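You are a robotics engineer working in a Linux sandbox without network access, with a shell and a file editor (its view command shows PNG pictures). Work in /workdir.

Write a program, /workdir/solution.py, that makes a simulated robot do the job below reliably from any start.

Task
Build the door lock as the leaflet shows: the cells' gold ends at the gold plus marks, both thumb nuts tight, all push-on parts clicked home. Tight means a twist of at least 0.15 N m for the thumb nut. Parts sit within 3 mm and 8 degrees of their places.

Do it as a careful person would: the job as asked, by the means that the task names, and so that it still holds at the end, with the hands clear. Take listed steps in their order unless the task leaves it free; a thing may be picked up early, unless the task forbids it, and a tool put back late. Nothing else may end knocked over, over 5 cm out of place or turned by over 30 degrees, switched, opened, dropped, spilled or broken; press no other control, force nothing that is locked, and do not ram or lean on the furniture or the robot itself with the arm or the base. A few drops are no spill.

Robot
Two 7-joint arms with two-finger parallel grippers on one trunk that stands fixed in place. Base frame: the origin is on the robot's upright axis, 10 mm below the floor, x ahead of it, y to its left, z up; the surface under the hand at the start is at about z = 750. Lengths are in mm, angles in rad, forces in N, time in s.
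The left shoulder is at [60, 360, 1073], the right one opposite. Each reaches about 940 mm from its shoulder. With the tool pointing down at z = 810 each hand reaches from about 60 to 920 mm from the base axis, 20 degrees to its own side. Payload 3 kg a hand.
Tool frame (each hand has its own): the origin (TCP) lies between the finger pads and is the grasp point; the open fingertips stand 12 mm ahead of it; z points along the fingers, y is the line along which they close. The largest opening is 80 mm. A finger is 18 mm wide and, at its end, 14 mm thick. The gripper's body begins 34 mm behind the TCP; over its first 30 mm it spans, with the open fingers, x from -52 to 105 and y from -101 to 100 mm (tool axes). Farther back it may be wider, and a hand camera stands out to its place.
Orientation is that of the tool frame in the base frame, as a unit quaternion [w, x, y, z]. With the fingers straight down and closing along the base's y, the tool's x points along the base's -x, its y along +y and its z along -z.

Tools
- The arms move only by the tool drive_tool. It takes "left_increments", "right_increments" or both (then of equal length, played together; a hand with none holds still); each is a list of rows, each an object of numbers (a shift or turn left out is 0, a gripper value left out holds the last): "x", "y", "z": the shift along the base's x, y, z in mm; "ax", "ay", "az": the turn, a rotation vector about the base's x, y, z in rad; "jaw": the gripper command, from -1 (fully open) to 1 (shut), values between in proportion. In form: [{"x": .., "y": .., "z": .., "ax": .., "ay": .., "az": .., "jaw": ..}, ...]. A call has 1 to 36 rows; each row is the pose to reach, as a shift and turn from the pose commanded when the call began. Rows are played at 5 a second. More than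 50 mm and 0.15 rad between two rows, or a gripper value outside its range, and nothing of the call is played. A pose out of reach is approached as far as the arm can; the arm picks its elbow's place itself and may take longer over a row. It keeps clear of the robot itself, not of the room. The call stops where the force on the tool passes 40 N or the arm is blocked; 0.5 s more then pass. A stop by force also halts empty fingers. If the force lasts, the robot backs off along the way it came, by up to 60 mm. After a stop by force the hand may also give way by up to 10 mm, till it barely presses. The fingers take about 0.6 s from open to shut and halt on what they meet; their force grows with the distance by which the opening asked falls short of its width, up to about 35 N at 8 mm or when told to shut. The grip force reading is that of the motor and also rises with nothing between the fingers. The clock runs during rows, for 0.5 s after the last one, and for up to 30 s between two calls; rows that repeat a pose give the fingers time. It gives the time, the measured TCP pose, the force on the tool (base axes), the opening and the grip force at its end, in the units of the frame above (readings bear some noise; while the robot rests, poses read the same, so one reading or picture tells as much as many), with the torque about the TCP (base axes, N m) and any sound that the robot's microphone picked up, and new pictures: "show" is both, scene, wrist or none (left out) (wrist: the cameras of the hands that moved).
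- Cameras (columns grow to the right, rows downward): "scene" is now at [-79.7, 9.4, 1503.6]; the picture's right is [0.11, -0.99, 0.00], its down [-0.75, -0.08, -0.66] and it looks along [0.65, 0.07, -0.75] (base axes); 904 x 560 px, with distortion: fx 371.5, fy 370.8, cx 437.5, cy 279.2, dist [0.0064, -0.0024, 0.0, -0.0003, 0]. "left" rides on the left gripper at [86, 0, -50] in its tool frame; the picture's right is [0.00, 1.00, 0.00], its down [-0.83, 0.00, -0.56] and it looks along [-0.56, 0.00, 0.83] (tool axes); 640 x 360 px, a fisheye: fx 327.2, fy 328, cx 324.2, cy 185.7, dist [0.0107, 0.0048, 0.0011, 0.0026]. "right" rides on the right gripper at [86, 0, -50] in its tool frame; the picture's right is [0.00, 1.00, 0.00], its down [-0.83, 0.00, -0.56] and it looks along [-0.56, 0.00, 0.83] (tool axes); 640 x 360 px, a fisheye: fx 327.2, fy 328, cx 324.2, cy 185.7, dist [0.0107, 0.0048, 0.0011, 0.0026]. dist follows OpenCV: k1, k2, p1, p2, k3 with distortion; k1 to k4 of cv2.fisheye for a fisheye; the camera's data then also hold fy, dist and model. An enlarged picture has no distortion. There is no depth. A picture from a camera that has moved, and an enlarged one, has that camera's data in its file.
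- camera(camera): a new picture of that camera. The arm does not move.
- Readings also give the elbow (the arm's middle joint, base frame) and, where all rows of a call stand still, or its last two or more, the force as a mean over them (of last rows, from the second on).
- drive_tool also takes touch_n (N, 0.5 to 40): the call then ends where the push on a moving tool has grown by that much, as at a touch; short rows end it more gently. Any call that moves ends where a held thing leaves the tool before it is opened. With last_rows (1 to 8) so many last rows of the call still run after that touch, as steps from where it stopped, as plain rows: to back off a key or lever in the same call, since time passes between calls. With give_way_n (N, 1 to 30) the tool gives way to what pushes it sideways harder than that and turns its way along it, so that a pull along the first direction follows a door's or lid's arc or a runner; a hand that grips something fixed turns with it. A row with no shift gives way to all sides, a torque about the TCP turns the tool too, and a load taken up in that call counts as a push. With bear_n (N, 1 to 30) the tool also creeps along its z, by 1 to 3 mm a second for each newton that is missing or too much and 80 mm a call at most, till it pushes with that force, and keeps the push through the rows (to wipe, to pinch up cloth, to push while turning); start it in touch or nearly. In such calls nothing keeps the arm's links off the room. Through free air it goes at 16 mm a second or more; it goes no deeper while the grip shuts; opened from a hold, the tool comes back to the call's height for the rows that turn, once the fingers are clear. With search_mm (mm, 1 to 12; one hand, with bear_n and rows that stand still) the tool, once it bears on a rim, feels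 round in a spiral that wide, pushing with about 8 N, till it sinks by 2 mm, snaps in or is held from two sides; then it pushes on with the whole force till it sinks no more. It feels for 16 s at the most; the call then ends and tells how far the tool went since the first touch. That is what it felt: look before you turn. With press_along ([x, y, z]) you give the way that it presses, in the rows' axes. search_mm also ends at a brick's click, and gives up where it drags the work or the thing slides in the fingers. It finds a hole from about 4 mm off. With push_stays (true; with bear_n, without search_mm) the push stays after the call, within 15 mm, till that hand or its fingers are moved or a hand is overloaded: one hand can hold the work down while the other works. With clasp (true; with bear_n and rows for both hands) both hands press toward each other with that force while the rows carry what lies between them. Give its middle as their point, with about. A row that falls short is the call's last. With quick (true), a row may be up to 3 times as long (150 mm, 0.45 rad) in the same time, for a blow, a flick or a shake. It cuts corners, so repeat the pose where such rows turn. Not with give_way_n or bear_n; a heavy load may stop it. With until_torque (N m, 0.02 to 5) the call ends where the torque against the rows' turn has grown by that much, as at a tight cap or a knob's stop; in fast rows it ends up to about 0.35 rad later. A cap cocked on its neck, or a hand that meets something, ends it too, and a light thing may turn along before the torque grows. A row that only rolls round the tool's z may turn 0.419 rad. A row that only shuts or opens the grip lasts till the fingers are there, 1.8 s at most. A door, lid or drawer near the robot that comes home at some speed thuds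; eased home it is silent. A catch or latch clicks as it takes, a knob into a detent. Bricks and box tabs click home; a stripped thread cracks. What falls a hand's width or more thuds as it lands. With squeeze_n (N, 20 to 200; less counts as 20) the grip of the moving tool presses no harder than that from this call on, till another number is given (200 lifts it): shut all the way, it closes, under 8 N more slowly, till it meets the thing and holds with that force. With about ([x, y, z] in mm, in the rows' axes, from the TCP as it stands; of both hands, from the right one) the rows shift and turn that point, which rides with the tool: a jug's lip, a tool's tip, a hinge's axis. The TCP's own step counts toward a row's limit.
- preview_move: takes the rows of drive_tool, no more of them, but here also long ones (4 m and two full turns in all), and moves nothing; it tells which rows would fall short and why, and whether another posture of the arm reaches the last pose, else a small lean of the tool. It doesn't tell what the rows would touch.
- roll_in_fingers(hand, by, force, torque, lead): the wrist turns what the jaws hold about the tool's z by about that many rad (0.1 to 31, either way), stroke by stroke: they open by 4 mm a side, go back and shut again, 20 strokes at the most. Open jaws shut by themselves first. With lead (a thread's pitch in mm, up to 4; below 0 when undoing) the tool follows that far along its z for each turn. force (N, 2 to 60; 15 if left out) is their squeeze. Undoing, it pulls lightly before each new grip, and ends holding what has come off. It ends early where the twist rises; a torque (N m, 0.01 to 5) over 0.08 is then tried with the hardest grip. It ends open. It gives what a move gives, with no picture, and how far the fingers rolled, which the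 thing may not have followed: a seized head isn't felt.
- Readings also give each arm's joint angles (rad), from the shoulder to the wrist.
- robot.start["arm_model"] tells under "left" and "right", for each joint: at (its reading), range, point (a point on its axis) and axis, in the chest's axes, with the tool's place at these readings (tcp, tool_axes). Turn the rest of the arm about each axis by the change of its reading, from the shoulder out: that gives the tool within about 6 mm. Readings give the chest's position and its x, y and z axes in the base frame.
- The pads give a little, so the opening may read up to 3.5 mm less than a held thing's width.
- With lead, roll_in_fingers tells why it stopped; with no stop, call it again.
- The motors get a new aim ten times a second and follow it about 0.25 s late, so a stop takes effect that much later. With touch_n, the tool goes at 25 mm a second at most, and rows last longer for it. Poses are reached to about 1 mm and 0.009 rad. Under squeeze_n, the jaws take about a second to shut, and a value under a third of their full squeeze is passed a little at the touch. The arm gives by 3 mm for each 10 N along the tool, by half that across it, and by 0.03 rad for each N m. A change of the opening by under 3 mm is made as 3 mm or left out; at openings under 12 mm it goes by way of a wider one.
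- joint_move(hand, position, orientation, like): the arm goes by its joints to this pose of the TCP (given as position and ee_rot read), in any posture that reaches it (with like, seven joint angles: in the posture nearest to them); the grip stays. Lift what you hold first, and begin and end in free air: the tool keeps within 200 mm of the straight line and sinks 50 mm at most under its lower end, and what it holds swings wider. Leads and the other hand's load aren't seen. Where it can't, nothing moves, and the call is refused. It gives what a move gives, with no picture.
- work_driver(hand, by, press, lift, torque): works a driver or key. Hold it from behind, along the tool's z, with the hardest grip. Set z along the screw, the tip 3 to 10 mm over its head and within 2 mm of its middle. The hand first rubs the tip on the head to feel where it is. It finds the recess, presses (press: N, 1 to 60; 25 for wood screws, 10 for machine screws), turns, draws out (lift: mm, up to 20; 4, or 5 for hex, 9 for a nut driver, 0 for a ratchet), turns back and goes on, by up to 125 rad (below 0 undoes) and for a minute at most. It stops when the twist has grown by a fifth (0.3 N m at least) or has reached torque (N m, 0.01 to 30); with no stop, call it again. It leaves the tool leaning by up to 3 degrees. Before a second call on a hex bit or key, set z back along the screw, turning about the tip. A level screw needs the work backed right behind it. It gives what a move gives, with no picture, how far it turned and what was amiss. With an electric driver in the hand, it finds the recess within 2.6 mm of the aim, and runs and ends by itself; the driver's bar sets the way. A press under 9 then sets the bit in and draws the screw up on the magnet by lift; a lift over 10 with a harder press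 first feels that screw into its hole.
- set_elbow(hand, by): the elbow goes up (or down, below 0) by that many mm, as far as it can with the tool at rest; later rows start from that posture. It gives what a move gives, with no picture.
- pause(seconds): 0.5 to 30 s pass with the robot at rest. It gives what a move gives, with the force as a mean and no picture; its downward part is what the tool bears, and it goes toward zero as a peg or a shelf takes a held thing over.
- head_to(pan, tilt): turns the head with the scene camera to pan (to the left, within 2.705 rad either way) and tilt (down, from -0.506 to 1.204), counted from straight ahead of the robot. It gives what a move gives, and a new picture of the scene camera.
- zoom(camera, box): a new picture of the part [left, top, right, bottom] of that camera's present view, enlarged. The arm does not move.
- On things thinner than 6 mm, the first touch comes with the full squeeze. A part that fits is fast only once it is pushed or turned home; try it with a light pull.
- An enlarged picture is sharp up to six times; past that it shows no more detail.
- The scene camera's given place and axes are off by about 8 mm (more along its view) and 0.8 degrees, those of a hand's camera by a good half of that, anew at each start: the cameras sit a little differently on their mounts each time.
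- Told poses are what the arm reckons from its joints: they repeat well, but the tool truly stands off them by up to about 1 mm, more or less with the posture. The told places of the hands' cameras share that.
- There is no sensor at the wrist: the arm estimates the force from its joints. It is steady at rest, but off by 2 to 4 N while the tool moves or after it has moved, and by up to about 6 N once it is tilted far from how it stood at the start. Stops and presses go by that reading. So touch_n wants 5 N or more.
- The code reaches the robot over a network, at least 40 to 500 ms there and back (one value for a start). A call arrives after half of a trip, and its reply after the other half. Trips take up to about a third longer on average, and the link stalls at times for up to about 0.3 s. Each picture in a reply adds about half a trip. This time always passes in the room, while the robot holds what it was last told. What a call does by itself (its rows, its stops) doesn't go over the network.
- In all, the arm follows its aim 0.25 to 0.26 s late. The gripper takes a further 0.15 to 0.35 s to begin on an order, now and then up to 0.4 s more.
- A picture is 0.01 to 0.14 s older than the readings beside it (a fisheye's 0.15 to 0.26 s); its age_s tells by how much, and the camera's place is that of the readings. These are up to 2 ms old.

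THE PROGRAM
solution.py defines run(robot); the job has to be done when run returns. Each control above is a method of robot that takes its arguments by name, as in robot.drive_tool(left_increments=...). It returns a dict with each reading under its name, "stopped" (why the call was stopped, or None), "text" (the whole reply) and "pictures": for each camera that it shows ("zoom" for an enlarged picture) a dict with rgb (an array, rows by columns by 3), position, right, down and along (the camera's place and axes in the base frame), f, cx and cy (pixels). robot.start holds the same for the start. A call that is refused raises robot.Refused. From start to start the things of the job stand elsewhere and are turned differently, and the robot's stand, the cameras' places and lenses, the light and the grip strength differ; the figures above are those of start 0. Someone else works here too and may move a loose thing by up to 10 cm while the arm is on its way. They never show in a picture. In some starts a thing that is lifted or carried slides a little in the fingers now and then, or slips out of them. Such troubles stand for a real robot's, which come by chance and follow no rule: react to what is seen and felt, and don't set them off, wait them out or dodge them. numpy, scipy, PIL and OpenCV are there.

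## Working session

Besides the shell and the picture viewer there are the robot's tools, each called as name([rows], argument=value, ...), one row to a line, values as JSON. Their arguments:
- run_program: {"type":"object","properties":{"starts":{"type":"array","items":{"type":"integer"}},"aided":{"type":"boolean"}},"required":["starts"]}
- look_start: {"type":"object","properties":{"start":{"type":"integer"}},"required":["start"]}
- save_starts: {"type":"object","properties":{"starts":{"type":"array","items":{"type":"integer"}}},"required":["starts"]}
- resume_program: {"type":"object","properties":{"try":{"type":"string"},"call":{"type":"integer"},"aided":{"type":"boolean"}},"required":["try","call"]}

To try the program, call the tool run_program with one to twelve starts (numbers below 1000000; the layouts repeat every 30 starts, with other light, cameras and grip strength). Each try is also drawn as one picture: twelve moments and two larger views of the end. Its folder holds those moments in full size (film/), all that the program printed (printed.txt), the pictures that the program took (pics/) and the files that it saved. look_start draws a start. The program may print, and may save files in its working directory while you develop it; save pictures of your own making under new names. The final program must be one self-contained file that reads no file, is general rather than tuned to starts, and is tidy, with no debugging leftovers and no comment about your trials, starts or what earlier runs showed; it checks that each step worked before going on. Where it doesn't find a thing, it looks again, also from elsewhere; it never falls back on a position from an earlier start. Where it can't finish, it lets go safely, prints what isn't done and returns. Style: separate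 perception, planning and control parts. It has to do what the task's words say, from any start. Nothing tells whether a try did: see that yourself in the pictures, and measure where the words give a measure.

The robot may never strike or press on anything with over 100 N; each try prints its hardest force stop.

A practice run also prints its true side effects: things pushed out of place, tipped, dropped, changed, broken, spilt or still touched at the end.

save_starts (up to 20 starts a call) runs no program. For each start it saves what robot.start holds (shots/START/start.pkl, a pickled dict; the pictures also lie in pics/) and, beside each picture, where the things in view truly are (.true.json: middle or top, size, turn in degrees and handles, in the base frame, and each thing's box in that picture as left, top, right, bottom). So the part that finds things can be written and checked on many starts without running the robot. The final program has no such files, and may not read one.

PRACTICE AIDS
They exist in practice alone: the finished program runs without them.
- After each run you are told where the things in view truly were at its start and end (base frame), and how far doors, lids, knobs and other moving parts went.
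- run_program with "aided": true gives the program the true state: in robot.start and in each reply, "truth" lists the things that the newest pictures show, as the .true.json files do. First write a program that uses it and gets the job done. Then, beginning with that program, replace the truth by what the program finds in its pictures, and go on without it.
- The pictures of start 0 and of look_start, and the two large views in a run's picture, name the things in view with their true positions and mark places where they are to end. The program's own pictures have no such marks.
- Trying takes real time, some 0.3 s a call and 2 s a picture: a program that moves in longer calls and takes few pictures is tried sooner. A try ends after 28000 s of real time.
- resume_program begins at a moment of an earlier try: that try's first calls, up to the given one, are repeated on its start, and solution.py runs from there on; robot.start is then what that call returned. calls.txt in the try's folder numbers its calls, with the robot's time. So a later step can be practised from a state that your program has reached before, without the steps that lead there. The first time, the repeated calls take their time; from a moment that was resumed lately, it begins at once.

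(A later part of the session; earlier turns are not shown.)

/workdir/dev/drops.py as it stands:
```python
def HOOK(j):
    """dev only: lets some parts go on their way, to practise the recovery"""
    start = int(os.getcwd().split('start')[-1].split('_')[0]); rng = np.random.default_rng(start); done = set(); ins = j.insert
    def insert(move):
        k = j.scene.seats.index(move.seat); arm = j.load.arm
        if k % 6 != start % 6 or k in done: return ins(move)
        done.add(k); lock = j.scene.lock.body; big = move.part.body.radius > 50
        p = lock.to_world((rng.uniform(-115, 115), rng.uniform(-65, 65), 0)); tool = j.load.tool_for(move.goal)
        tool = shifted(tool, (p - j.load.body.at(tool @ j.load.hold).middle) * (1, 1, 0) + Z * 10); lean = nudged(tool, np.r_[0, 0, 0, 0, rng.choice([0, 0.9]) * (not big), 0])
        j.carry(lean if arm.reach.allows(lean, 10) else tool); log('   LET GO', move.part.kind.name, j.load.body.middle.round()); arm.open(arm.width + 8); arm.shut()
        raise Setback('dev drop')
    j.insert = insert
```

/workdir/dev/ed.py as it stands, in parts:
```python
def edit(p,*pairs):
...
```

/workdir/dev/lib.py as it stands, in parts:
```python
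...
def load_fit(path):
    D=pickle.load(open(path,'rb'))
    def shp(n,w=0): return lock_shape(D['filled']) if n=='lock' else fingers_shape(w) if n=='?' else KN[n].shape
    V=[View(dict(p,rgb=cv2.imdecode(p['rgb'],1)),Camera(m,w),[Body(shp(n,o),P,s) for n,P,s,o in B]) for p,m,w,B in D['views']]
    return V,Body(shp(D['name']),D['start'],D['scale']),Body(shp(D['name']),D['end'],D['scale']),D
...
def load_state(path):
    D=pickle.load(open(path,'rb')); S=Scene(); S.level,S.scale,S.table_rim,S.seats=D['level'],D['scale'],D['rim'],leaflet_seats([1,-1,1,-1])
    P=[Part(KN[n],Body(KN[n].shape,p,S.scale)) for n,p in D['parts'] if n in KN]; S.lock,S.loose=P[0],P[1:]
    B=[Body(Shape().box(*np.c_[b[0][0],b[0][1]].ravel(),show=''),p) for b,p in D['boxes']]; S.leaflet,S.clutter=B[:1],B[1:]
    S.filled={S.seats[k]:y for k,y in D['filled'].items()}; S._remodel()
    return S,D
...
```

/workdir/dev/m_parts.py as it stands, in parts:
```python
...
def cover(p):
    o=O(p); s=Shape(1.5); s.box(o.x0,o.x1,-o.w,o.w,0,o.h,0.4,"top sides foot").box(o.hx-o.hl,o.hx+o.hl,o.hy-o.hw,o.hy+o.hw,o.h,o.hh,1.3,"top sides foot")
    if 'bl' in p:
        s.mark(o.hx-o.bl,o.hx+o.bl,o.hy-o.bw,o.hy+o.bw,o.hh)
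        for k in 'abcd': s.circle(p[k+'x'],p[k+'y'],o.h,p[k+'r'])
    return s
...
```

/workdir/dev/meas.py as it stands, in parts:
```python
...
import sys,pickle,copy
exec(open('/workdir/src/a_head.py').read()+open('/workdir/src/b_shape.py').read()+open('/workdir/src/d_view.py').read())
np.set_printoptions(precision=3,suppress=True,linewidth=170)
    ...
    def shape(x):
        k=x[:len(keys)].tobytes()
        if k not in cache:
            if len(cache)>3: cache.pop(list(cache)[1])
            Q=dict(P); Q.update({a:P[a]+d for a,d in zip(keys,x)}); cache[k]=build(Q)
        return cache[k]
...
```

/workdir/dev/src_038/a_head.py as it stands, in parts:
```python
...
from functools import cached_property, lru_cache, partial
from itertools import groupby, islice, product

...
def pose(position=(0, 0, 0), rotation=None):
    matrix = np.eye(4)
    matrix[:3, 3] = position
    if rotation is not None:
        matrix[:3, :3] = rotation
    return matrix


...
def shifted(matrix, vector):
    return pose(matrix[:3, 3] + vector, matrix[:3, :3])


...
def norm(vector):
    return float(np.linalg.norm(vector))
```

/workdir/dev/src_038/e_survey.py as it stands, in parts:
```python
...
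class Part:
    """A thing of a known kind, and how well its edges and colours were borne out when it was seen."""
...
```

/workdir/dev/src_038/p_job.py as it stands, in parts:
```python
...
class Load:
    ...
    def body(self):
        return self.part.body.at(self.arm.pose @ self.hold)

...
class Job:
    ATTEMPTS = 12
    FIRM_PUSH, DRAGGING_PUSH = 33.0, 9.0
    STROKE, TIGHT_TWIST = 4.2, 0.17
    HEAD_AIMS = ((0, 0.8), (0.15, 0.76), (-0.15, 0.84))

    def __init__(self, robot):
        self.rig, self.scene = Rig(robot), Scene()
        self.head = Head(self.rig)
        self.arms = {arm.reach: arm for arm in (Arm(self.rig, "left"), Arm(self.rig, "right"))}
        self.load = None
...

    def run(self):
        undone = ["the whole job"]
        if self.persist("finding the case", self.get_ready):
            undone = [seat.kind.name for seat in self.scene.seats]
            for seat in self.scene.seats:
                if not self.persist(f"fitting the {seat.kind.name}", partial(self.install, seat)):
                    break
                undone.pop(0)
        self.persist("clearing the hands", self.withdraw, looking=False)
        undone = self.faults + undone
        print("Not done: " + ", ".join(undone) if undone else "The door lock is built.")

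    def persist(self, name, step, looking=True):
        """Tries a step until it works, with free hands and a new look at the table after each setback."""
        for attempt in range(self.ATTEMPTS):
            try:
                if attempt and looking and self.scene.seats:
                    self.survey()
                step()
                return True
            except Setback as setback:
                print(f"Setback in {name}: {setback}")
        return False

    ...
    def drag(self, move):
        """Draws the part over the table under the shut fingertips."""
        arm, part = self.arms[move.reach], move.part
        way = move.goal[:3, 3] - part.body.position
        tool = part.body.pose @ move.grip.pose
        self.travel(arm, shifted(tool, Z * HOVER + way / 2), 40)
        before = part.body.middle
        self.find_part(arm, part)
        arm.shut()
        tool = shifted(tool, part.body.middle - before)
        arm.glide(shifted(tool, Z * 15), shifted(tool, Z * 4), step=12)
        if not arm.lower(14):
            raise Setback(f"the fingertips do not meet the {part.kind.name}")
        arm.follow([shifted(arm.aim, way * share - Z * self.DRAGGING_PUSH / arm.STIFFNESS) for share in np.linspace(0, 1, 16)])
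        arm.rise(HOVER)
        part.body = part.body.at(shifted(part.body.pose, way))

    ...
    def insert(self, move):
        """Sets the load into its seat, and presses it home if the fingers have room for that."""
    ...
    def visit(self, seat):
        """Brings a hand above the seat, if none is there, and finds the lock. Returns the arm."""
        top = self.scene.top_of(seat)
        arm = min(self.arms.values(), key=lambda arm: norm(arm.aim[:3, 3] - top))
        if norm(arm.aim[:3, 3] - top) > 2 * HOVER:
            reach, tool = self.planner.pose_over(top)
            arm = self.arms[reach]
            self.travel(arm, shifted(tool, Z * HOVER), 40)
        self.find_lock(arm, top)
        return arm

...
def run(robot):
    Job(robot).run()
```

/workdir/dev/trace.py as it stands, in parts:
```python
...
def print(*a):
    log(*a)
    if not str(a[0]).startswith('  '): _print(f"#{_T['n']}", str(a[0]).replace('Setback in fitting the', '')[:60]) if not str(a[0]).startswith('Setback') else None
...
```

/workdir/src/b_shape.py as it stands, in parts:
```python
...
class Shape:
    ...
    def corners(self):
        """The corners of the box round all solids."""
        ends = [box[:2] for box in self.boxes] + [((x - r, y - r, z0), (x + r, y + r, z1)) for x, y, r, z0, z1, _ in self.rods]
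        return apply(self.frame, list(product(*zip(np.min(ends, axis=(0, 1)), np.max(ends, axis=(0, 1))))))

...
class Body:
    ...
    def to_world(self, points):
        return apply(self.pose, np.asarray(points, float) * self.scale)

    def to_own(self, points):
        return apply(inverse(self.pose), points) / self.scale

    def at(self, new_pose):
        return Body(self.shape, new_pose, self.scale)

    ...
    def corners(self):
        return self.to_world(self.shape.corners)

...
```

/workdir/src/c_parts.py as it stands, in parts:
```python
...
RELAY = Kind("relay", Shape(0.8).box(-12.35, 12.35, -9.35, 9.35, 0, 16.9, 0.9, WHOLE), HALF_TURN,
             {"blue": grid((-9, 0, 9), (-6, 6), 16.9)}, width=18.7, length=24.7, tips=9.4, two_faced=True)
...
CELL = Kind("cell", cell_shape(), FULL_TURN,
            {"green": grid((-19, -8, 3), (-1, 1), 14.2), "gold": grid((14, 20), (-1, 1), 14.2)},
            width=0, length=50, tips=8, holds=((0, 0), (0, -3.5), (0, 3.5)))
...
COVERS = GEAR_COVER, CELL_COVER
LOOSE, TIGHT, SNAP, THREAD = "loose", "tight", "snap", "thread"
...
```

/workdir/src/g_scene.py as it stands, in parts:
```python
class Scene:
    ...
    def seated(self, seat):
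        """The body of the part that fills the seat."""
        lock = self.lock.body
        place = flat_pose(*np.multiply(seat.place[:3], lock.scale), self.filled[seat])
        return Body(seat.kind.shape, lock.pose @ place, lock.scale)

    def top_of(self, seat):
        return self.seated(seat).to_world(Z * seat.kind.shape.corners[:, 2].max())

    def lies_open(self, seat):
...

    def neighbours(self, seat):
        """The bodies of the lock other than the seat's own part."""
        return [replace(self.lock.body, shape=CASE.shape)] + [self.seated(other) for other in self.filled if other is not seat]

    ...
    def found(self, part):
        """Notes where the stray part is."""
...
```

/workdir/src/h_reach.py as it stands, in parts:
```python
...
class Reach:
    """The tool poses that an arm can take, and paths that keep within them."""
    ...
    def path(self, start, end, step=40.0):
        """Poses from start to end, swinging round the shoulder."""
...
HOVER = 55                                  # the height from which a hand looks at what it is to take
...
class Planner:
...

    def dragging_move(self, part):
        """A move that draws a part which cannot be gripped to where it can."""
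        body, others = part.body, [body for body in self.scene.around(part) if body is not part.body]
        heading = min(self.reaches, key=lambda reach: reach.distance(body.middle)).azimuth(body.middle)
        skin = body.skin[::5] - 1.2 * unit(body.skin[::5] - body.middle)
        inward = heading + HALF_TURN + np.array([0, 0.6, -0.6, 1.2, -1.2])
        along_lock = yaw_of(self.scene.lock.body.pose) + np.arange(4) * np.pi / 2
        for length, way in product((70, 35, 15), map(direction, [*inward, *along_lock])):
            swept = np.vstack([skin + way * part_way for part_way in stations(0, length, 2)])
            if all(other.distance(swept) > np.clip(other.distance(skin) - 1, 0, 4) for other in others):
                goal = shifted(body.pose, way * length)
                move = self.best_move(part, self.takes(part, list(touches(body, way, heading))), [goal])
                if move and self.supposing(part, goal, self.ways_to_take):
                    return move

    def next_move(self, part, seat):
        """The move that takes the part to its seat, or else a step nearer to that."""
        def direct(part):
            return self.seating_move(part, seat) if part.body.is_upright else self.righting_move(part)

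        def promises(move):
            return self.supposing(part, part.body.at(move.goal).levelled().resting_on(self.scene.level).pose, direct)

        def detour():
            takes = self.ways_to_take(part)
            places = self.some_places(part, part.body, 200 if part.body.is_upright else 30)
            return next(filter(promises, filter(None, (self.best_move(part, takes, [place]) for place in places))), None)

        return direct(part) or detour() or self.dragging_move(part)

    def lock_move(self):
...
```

```bash
cd /workdir && python - <<'E'
import sys; sys.path.insert(0,'dev')
from ed import edit
edit('src/p_job.py',("    def run(self):\n        undone","    def persist"),'''    def run(self):
        undone = self.build() if self.persist("finding the case", self.get_ready) else ["the whole job"]
        self.persist("clearing the hands", self.withdraw, looking=False)
        undone = self.faults + undone
        print("Not done: " + ", ".join(undone) if undone else "The door lock is built.")

    def build(self):
        """Works through the seats; after a setback, also through those whose parts it may have upset. Returns what is left."""
        agenda = list(self.scene.seats)
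        while agenda and self.surveys < self.ATTEMPTS_IN_ALL:
            seat, surveys = agenda[0], self.surveys
            if not self.persist(f"fitting the {seat.kind.name}", partial(self.install, seat)):
                break
            upset = self.scene.unsecured() if self.surveys > surveys else []
            agenda[:1] = [other for other in upset if other not in agenda]
        return [seat.kind.name for seat in agenda]

''',
"    ATTEMPTS = 12\n","    ATTEMPTS, ATTEMPTS_IN_ALL = 12, 60\n",
'''        if norm(arm.aim[:3, 3] - top) > 2 * HOVER:
''','''        if norm((arm.aim[:3, 3] - top)[:2]) > 10 or arm.aim[2, 3] - top[2] > 2 * HOVER:
''')
edit('src/g_scene.py',
"        return self.seated(seat).to_world(Z * seat.kind.shape.corners[:, 2].max())\n",
"        return self.seated(seat).to_world((*seat.kind.holds[0], seat.kind.shape.corners[:, 2].max()))\n",
"    def neighbours(self",'''    def unsecured(self):
        """The filled seats whose parts are held neither by a catch, a thread nor a cover."""
        filled = [seat for seat in self.seats if seat in self.filled]
        uncovered = list(takewhile(lambda seat: seat.kind not in COVERS, reversed(filled)))
        return [seat for seat in filled if seat in uncovered and seat.fit in (LOOSE, TIGHT)]

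    def neighbours(self''')
edit('src/a_head.py',"islice, product","islice, product, takewhile")
edit('dev/drops.py',"if k % 6 != start % 6 or k in done","if k % 3 != start % 3 or k in done","done = set(); ins = j.insert","done = set(); ins = j.insert; j.ATTEMPTS = 5")
E
cat src/d_view.py
```

```text
# =====================================================================================
# Perception
# =====================================================================================

@dataclass
class Camera:
    """How a camera truly sits on its mount, and how white looks to it."""
    mount_error: np.ndarray = field(default_factory=lambda: np.zeros(6))
    white: np.ndarray = field(default_factory=lambda: np.full(3, 230.0))


class View:
    """An enlarged picture, which has no distortion, its camera's pose, and the bodies known to block the sight."""

    def __init__(self, picture, camera, blockers=()):
        axes = np.array([picture["right"], picture["down"], picture["along"]], float).T
        self.told = pose(picture["position"], Rotation.from_matrix(axes).as_matrix())
        self.picture, self.camera, self.blockers = picture, camera, blockers
        self.pose = nudged(self.told, camera.mount_error)
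        self.rgb = picture["rgb"]
        self.f = picture["f"]
        self.centre = np.array([picture["cx"], picture["cy"]])
        self.size = np.array(self.rgb.shape[1::-1])

    @property
    def eye(self):
        return self.pose[:3, 3]

    @cached_property
    def smooth(self):
        return cv2.GaussianBlur(self.rgb.astype(np.float32), (0, 0), 1.0)

    def around(self, point, radius):
        """The part of the view within radius mm of the point."""
        middle, half = np.clip(self.project(point), 0, self.size), radius / self.pixel_size(point) + 8
        (left, top), (right, bottom) = np.clip([middle - half, middle + half], 0, self.size).astype(int)
        cx, cy = self.centre - (left, top)
        return View(dict(self.picture, rgb=self.rgb[top:bottom, left:right], cx=cx, cy=cy), self.camera, self.blockers)

    def behind(self, *bodies):
        return View(self.picture, self.camera, (*self.blockers, *bodies))

    def moved(self, shift):
        return View(dict(self.picture, position=self.told[:3, 3] + shift), self.camera, self.blockers)

    def project(self, points, camera=None):
        local = apply(inverse(self.pose if camera is None else camera), points)
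        return local[..., :2] / np.maximum(local[..., 2:], 1.0) * self.f + self.centre

    def on_level(self, pixels, height, up=Z):
        """The points at that height along up which show at the pixels."""
        pixels = (np.asarray(pixels, float) - self.centre) / self.f
        rays = np.concatenate([pixels, np.ones_like(pixels[..., :1])], axis=-1) @ self.pose[:3, :3].T
        return self.eye + rays * (height - self.eye @ up) / (rays @ up)[..., None]

    def pixel_size(self, points):
        return apply(inverse(self.pose), points)[..., 2] / self.f

    def contains(self, pixels, margin=3):
        return np.all((pixels > margin) & (pixels < self.size - 1 - margin), axis=-1)

    def colours(self, pixels):
        grid = np.atleast_2d(pixels).astype(np.float32)
        grid = grid[None] if grid.ndim == 2 else grid
        found = cv2.remap(self.smooth, grid[..., 0], grid[..., 1], cv2.INTER_LINEAR, borderMode=cv2.BORDER_REPLICATE)
        return found.reshape(*np.shape(pixels)[:-1], 3)

    def shows(self, body, own):
        """Which of these points of the body are in sight."""
        points = body.to_world(own)
        seen = self.contains(self.project(points))
        for blocker, margin in [(blocker, 1.0) for blocker in self.blockers] + [(body, -0.25)]:
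            seen[seen] = ~blocker.hides(points[seen], self.eye, margin)
        return seen

    def edges_of(self, body, most=2000):
        """The body's edge points in sight: their rows in the shape, own places, pixels and normals in the picture."""
        own, tangent, seen = body.shape.outline(body.to_own(self.eye))
        seen[seen] = self.shows(body, own[seen])
        rows = np.flatnonzero(seen)
        rows = rows[np.linspace(0, len(rows) - 1, min(most, len(rows))).round().astype(int)]
        own, tangent = own[rows], tangent[rows]
        pixels = self.project(body.to_world(own))
        along = unit(self.project(body.to_world(own + 0.1 * tangent)) - pixels)
        return rows, own, pixels, along[:, ::-1] * (1, -1)


@dataclass
class Matches:
    """Edge points of a body, each with the nearby edge that a view shows."""
    view: View
    rows: np.ndarray
    own: np.ndarray
    normals: np.ndarray
    found: np.ndarray
    weights: np.ndarray
    pixel_size: np.ndarray

    def misses(self, body, camera=None):
        """How far, in mm, each edge point lies off its edge."""
        pixels = self.view.project(body.to_world(self.own), camera)
        return np.sum((pixels - self.found) * self.normals, axis=1) * self.pixel_size


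def match_edges(view, body, reach):
    """Searches across each edge of the body, by about reach mm, for a step in colour."""
    rows, own, pixels, normals = view.edges_of(body)
    pixel_size = view.pixel_size(body.to_world(own))
    if len(rows) == 0:
        return Matches(view, rows, own, normals, pixels, np.zeros(0), pixel_size)
    spread = np.maximum(reach / pixel_size, 1.2)[:, None]
    half = int(min(2 * np.median(spread), 60)) + 3
    steps = np.arange(-half - 1, half + 2)
    track = pixels[:, None] + steps[None, :, None] * normals[:, None]
    along = (normals[:, ::-1] * (1, -1))[:, None]
    profile = sum(view.colours(track + k * along) for k in (-1.5, 0, 1.5)) / 3
    step = np.linalg.norm(profile[:, 2:] - profile[:, :-2], axis=2) / 2
    strength = step / (step + 3.0)
    peak = (step[:, 1:-1] > step[:, :-2]) & (step[:, 1:-1] >= step[:, 2:])
    merit = peak * strength[:, 1:-1] ** 2 * np.exp(-0.5 * (steps[2:-2] / spread) ** 2)
    each, best = np.arange(len(rows)), merit.argmax(axis=1)
    before, top, after = (step[each, best + k] for k in range(3))
    shift = steps[best + 2] + np.clip(0.5 * (after - before) / (2 * top - before - after + 1e-6), -0.5, 0.5)
    found = pixels + shift[:, None] * normals
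    weights = strength[each, best + 1] ** 2 * (merit[each, best] > 0.01) * view.contains(found)
    return Matches(view, rows, own, normals, found, weights, pixel_size)


EDGE_NOISE = 0.35      # mm; well above a single point's noise, since neighbours err alike


def robust_step(misses_at, weights, reach, values, spreads, centre=0.0):
    """One damped Gauss-Newton step on values, which are known beforehand to lie within spreads of centre."""
    spreads = np.asarray(spreads, float)
    misses = misses_at(values)
    slopes = np.array([(misses_at(values + 1e-3 * spread * direction) - misses) / 1e-3
                       for spread, direction in zip(spreads, np.eye(len(values)))]).T
    change = np.zeros(len(values))
    for _ in range(4):
        left = misses + slopes @ change
        weight = weights / (1 + (left / (0.5 * reach)) ** 2) ** 2 / EDGE_NOISE ** 2
        normal = slopes.T @ (slopes * weight[:, None]) + np.eye(len(values))
        change = -np.linalg.solve(normal, slopes.T @ (weight * misses) + (values - centre) / spreads)
    return values + change * spreads


def support(matches, body, tolerance=0.3):
    """The share of the body's edges in sight that the pictures bear out."""
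    count = sum(len(m.rows) for m in matches)
    near = [np.abs(m.misses(body)) < np.maximum(tolerance, 1.2 * m.pixel_size) for m in matches]
    return sum(np.sum((m.weights > 0.1) & close) for m, close in zip(matches, near)) / max(count, 20)


def edge_profiles(matches, steps):
    """How clearly an edge runs along each edge point at each step, in mm, across it."""
    across, along = matches.normals[:, None], matches.normals[:, None, ::-1] * (1, -1)
    track = matches.found[:, None] + (steps / matches.pixel_size[:, None])[..., None] * across
    rise, stray = (np.sum((matches.view.colours(track + way) - matches.view.colours(track - way)) ** 2, axis=2) / 4
                   for way in (across, along))
    whole = rise + stray + 1e-6
    level = 2.0 + 0.5 * gaussian_filter1d(np.sqrt(whole), 3, axis=1)
    return (rise / whole) ** 3 * whole / (whole + level ** 2)


def expected_edges(view, body, most):
    """Matches that take each edge to be just where the body has it."""
    rows, own, pixels, normals = view.edges_of(body, most)
    return Matches(view, rows, own, normals, pixels, np.ones(len(rows)), view.pixel_size(body.to_world(own)))


def clarity(view, body):
    """How clearly, on the whole, the view shows edges that run along those of the body."""
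    edges = expected_edges(view, body, 400)
    return edge_profiles(edges, np.linspace(-0.3, 0.3, 5)).max(axis=1).mean() if len(edges.rows) > 10 else 0.0


def likeness(views, body):
    """How well the views bear out the body's edges, both by where they run and by how clear they are."""
    share = support([match_edges(view, body, 0.3) for view in views], body)
    return (share + np.mean([clarity(view, body) for view in views])) / 2


def best_basin(views, moved, change, spreads, scatter):
    """Climbs the edge profiles from many changes scattered round this one, and returns the best that it comes to."""
    matches = [m for m in (expected_edges(view, moved(change), 500 // len(views)) for view in views) if len(m.rows)]
    if not matches:
        return change
    slopes = np.array([np.concatenate([m.misses(moved(change + 1e-3 * step)) for m in matches]) / 1e-3
                       for step in np.diag(spreads)]).T
    doubt = max(scatter * norm(slopes) / np.sqrt(len(slopes)), 1.2)
    steps = np.linspace(-3.5, 3.5, 81) * doubt
    pitch, apart = steps[1] - steps[0], steps[:, None] - steps
    profiles = np.vstack([edge_profiles(m, steps) for m in matches])
    trials = scatter * np.random.default_rng(0).normal(size=(300, len(spreads))) * np.linspace(0, 1.5, 300)[:, None]

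    def read(table):
        return table[np.arange(len(table)), np.clip(np.round(trials @ slopes.T / pitch).astype(int) + 40, 0, 80)]

    for blur in np.geomspace(0.8 * doubt, max(0.25, 1.3 * pitch), 12):
        kernel = np.exp(-0.5 * (apart / blur) ** 2) * pitch / (2.5 * blur)
        strength = profiles @ kernel
        pull = profiles @ (kernel * apart) / (strength + 0.05)
        trust = 50 / (len(slopes) * blur ** 2)
        normal = 0.6 * trust * slopes.T @ slopes + np.eye(len(spreads))
        trials += np.linalg.solve(normal, (trust * read(pull) @ slopes - trials - change / spreads).T).T
    merit = 150 * read(strength).mean(axis=1) - 0.5 * np.sum((trials + change / spreads) ** 2, axis=1)
    return change + trials[merit.argmax()] * spreads


def fit_body(views, body, spreads, frame=None):
    """Moves the body onto its edges in the views. Returns the body and its support.

    It may shift and turn by about spreads, along and about the axes of frame. A seventh spread frees its size.
    """
    frame = pose(body.position) if frame is None else frame
    in_frame = inverse(frame) @ body.pose

    def moved(change):
        return Body(body.shape, nudged(frame, change) @ in_frame, body.scale * (1 + sum(change[6:])))

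    spreads, change = np.array(spreads, float), np.zeros(len(spreads))
    for scatter in (1.0, 0.4):
        change = best_basin(views, moved, change, spreads, scatter)
    for reach in (0.6, 0.4, 0.3, 0.3):
        matches = [match_edges(view, moved(change), reach) for view in views]
        change = robust_step(lambda c: np.concatenate([m.misses(moved(c)) for m in matches]),
                             np.concatenate([m.weights for m in matches]), reach, change, spreads)
    return moved(change), support(matches, moved(change))


class EdgeMap:
    """How clearly each place of a view lies on an edge of each direction, at a coarser pixel size."""
    DIRECTIONS = 8

    def __init__(self, view, shrink, reach):
        self.view, self.shrink = view, max(shrink, 1.0)
        self.reach = int(reach / self.shrink) + 1
        image = cv2.GaussianBlur(view.rgb.astype(np.float32), (0, 0), max(0.5 * self.shrink, 0.8))
        image = cv2.resize(image, None, fx=1 / self.shrink, fy=1 / self.shrink, interpolation=cv2.INTER_LINEAR)
        across, down = (cv2.Scharr(image, cv2.CV_32F, *order) / 32 for order in ((1, 0), (0, 1)))
        whole = np.sqrt(np.sum(across ** 2 + down ** 2, axis=2)) + 1e-6
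        level = 3.0 + 0.6 * cv2.GaussianBlur(whole, (0, 0), 2.5)
        layers = []
        for angle in np.arange(self.DIRECTIONS) * np.pi / self.DIRECTIONS:
            part = np.linalg.norm(across * np.cos(angle) + down * np.sin(angle), axis=2)
            layers.append(np.pad((part / whole) ** 8 * whole ** 2 / (whole ** 2 + level ** 2), (self.reach, self.reach + 2)))
        self.layers = np.array(layers, np.float32)

    def _cells(self, body, most):
        """The layer, column and row of each of the body's edge points in sight."""
        _, _, pixels, normals = self.view.edges_of(body, most)
        layers = np.round(np.arctan2(normals[:, 1], normals[:, 0]) / np.pi * self.DIRECTIONS) % self.DIRECTIONS
        return np.c_[layers, np.round((pixels + 0.5) / self.shrink - 0.5)].astype(int)

    def _tally(self, layers, cells):
        """The mean of the layers over the cells, for each shift within the reach."""
        side = 2 * self.reach + 1
        total = np.zeros((side, side), np.float32)
        for layer, u, v in cells:
            total += layers[layer, v:v + side, u:u + side]
        return total / max(len(cells), 20)

    def scores(self, body):
        """How well the body's edges are borne out at each shift within the reach."""
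        return self._tally(self.layers, self._cells(body, 160))

    def scan(self, body, up):
        """Slides the body, at right angles to up, as far as the reach. Returns the best score and the body there."""
        own, scores = self.view.edges_of(body)[1], self.scores(body)
        v, u = np.unravel_index(scores.argmax(), scores.shape)
        middle = body.to_world(own.mean(axis=0)) if len(own) else body.middle
        pixel = self.view.project(middle) + (np.array([u, v]) - self.reach) * self.shrink
        return scores[v, u], body.at(shifted(body.pose, self.view.on_level(pixel, middle @ up, up) - middle))


def search_level(view, bodies, radius, grain=0.7, up=Z):
    """Tries each body, slid on its level by up to radius mm. Returns (score, body) pairs, the best first."""
    pixel_size = view.pixel_size(bodies[0].middle)
    edge_map = EdgeMap(view, grain / pixel_size, radius / pixel_size)
    return sorted((edge_map.scan(body, up) for body in bodies), key=lambda found: -found[0])
```

```bash
cd /workdir && python - <<'E'
import sys; sys.path.insert(0,'dev')
from ed import edit
edit('src/h_reach.py',
'''    def dragging_move(self, part):
        """A move that draws a part which cannot be gripped to where it can."""''',
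'''    def dragging_moves(self, part):
        """The moves that draw a part which cannot be gripped to where it can."""''',
'''self.ways_to_take):
                    return move
''','''self.ways_to_take):
                    yield move
''',
'''        return direct(part) or detour() or self.dragging_move(part)
''','''        def untried_drag():
            return next(islice(cycle(self.dragging_moves(part)), len(self.scene.tried), None), None)

        return direct(part) or detour() or untried_drag()
''')
edit('src/a_head.py',"import groupby","import cycle, groupby")
edit('src/p_job.py',"        tool = shifted(tool, part.body.middle - before)\n","        tool = shifted(tool, part.body.middle - before)\n        self.scene.tried.append(tool)\n")
E
OMP_NUM_THREADS=1 python - <<'E'
import sys; sys.path.insert(0,'/workdir/dev')
from lib import *
S,D0=load_state('runs/039_start173/state/603.pkl')
V,a,b,D=load_fit('runs/039_start173/fits/0623_hunt.pkl')
S.lock.body=S.lock.body.at([p for n,p in D['known'] if n=='lock'][0])
part=Part(RELAY,b); S.stray=part; S.found(part)
m=Planner(S,[Reach(1),Reach(-1)]).next_move(part,S.seats[12]); print(m.grip.width,m.goal[:3,3],m.cost)
S,D0=load_state('runs/039_start170/state/808.pkl')
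V,a,b,D=load_fit('runs/039_start170/fits/0815_hunt.pkl')
S.lock.body=S.lock.body.at([p for n,p in D['known'] if n=='lock'][0])
part=Part(CELL,b); S.stray=part; S.found(part)
m=Planner(S,[Reach(1),Reach(-1)]).next_move(part,S.seats[17]); print(m.grip.width,m.grip.pose[:3,3],m.goal[:3,3],m.cost, S.lock.body.to_own(b.middle),S.lock.body.to_own((b.pose@m.grip.pose)[:3,3]), [s.kind.name for s in S.unsecured()])
E
dev/mk.sh trace drops; rm -rf dev/src_040; cp -r src dev/src_040
```

```text
17.46989560558044 [527.539 -15.59  753.018] 3.380470577170505
52.32173051408 [ 0.    -3.663 24.139] [534.762  -5.819 744.378] 8.375406858710006 [ 88.951 -21.307  14.684] [ 85.471 -20.016  30.635] ['cell', 'cell', 'cell']
```

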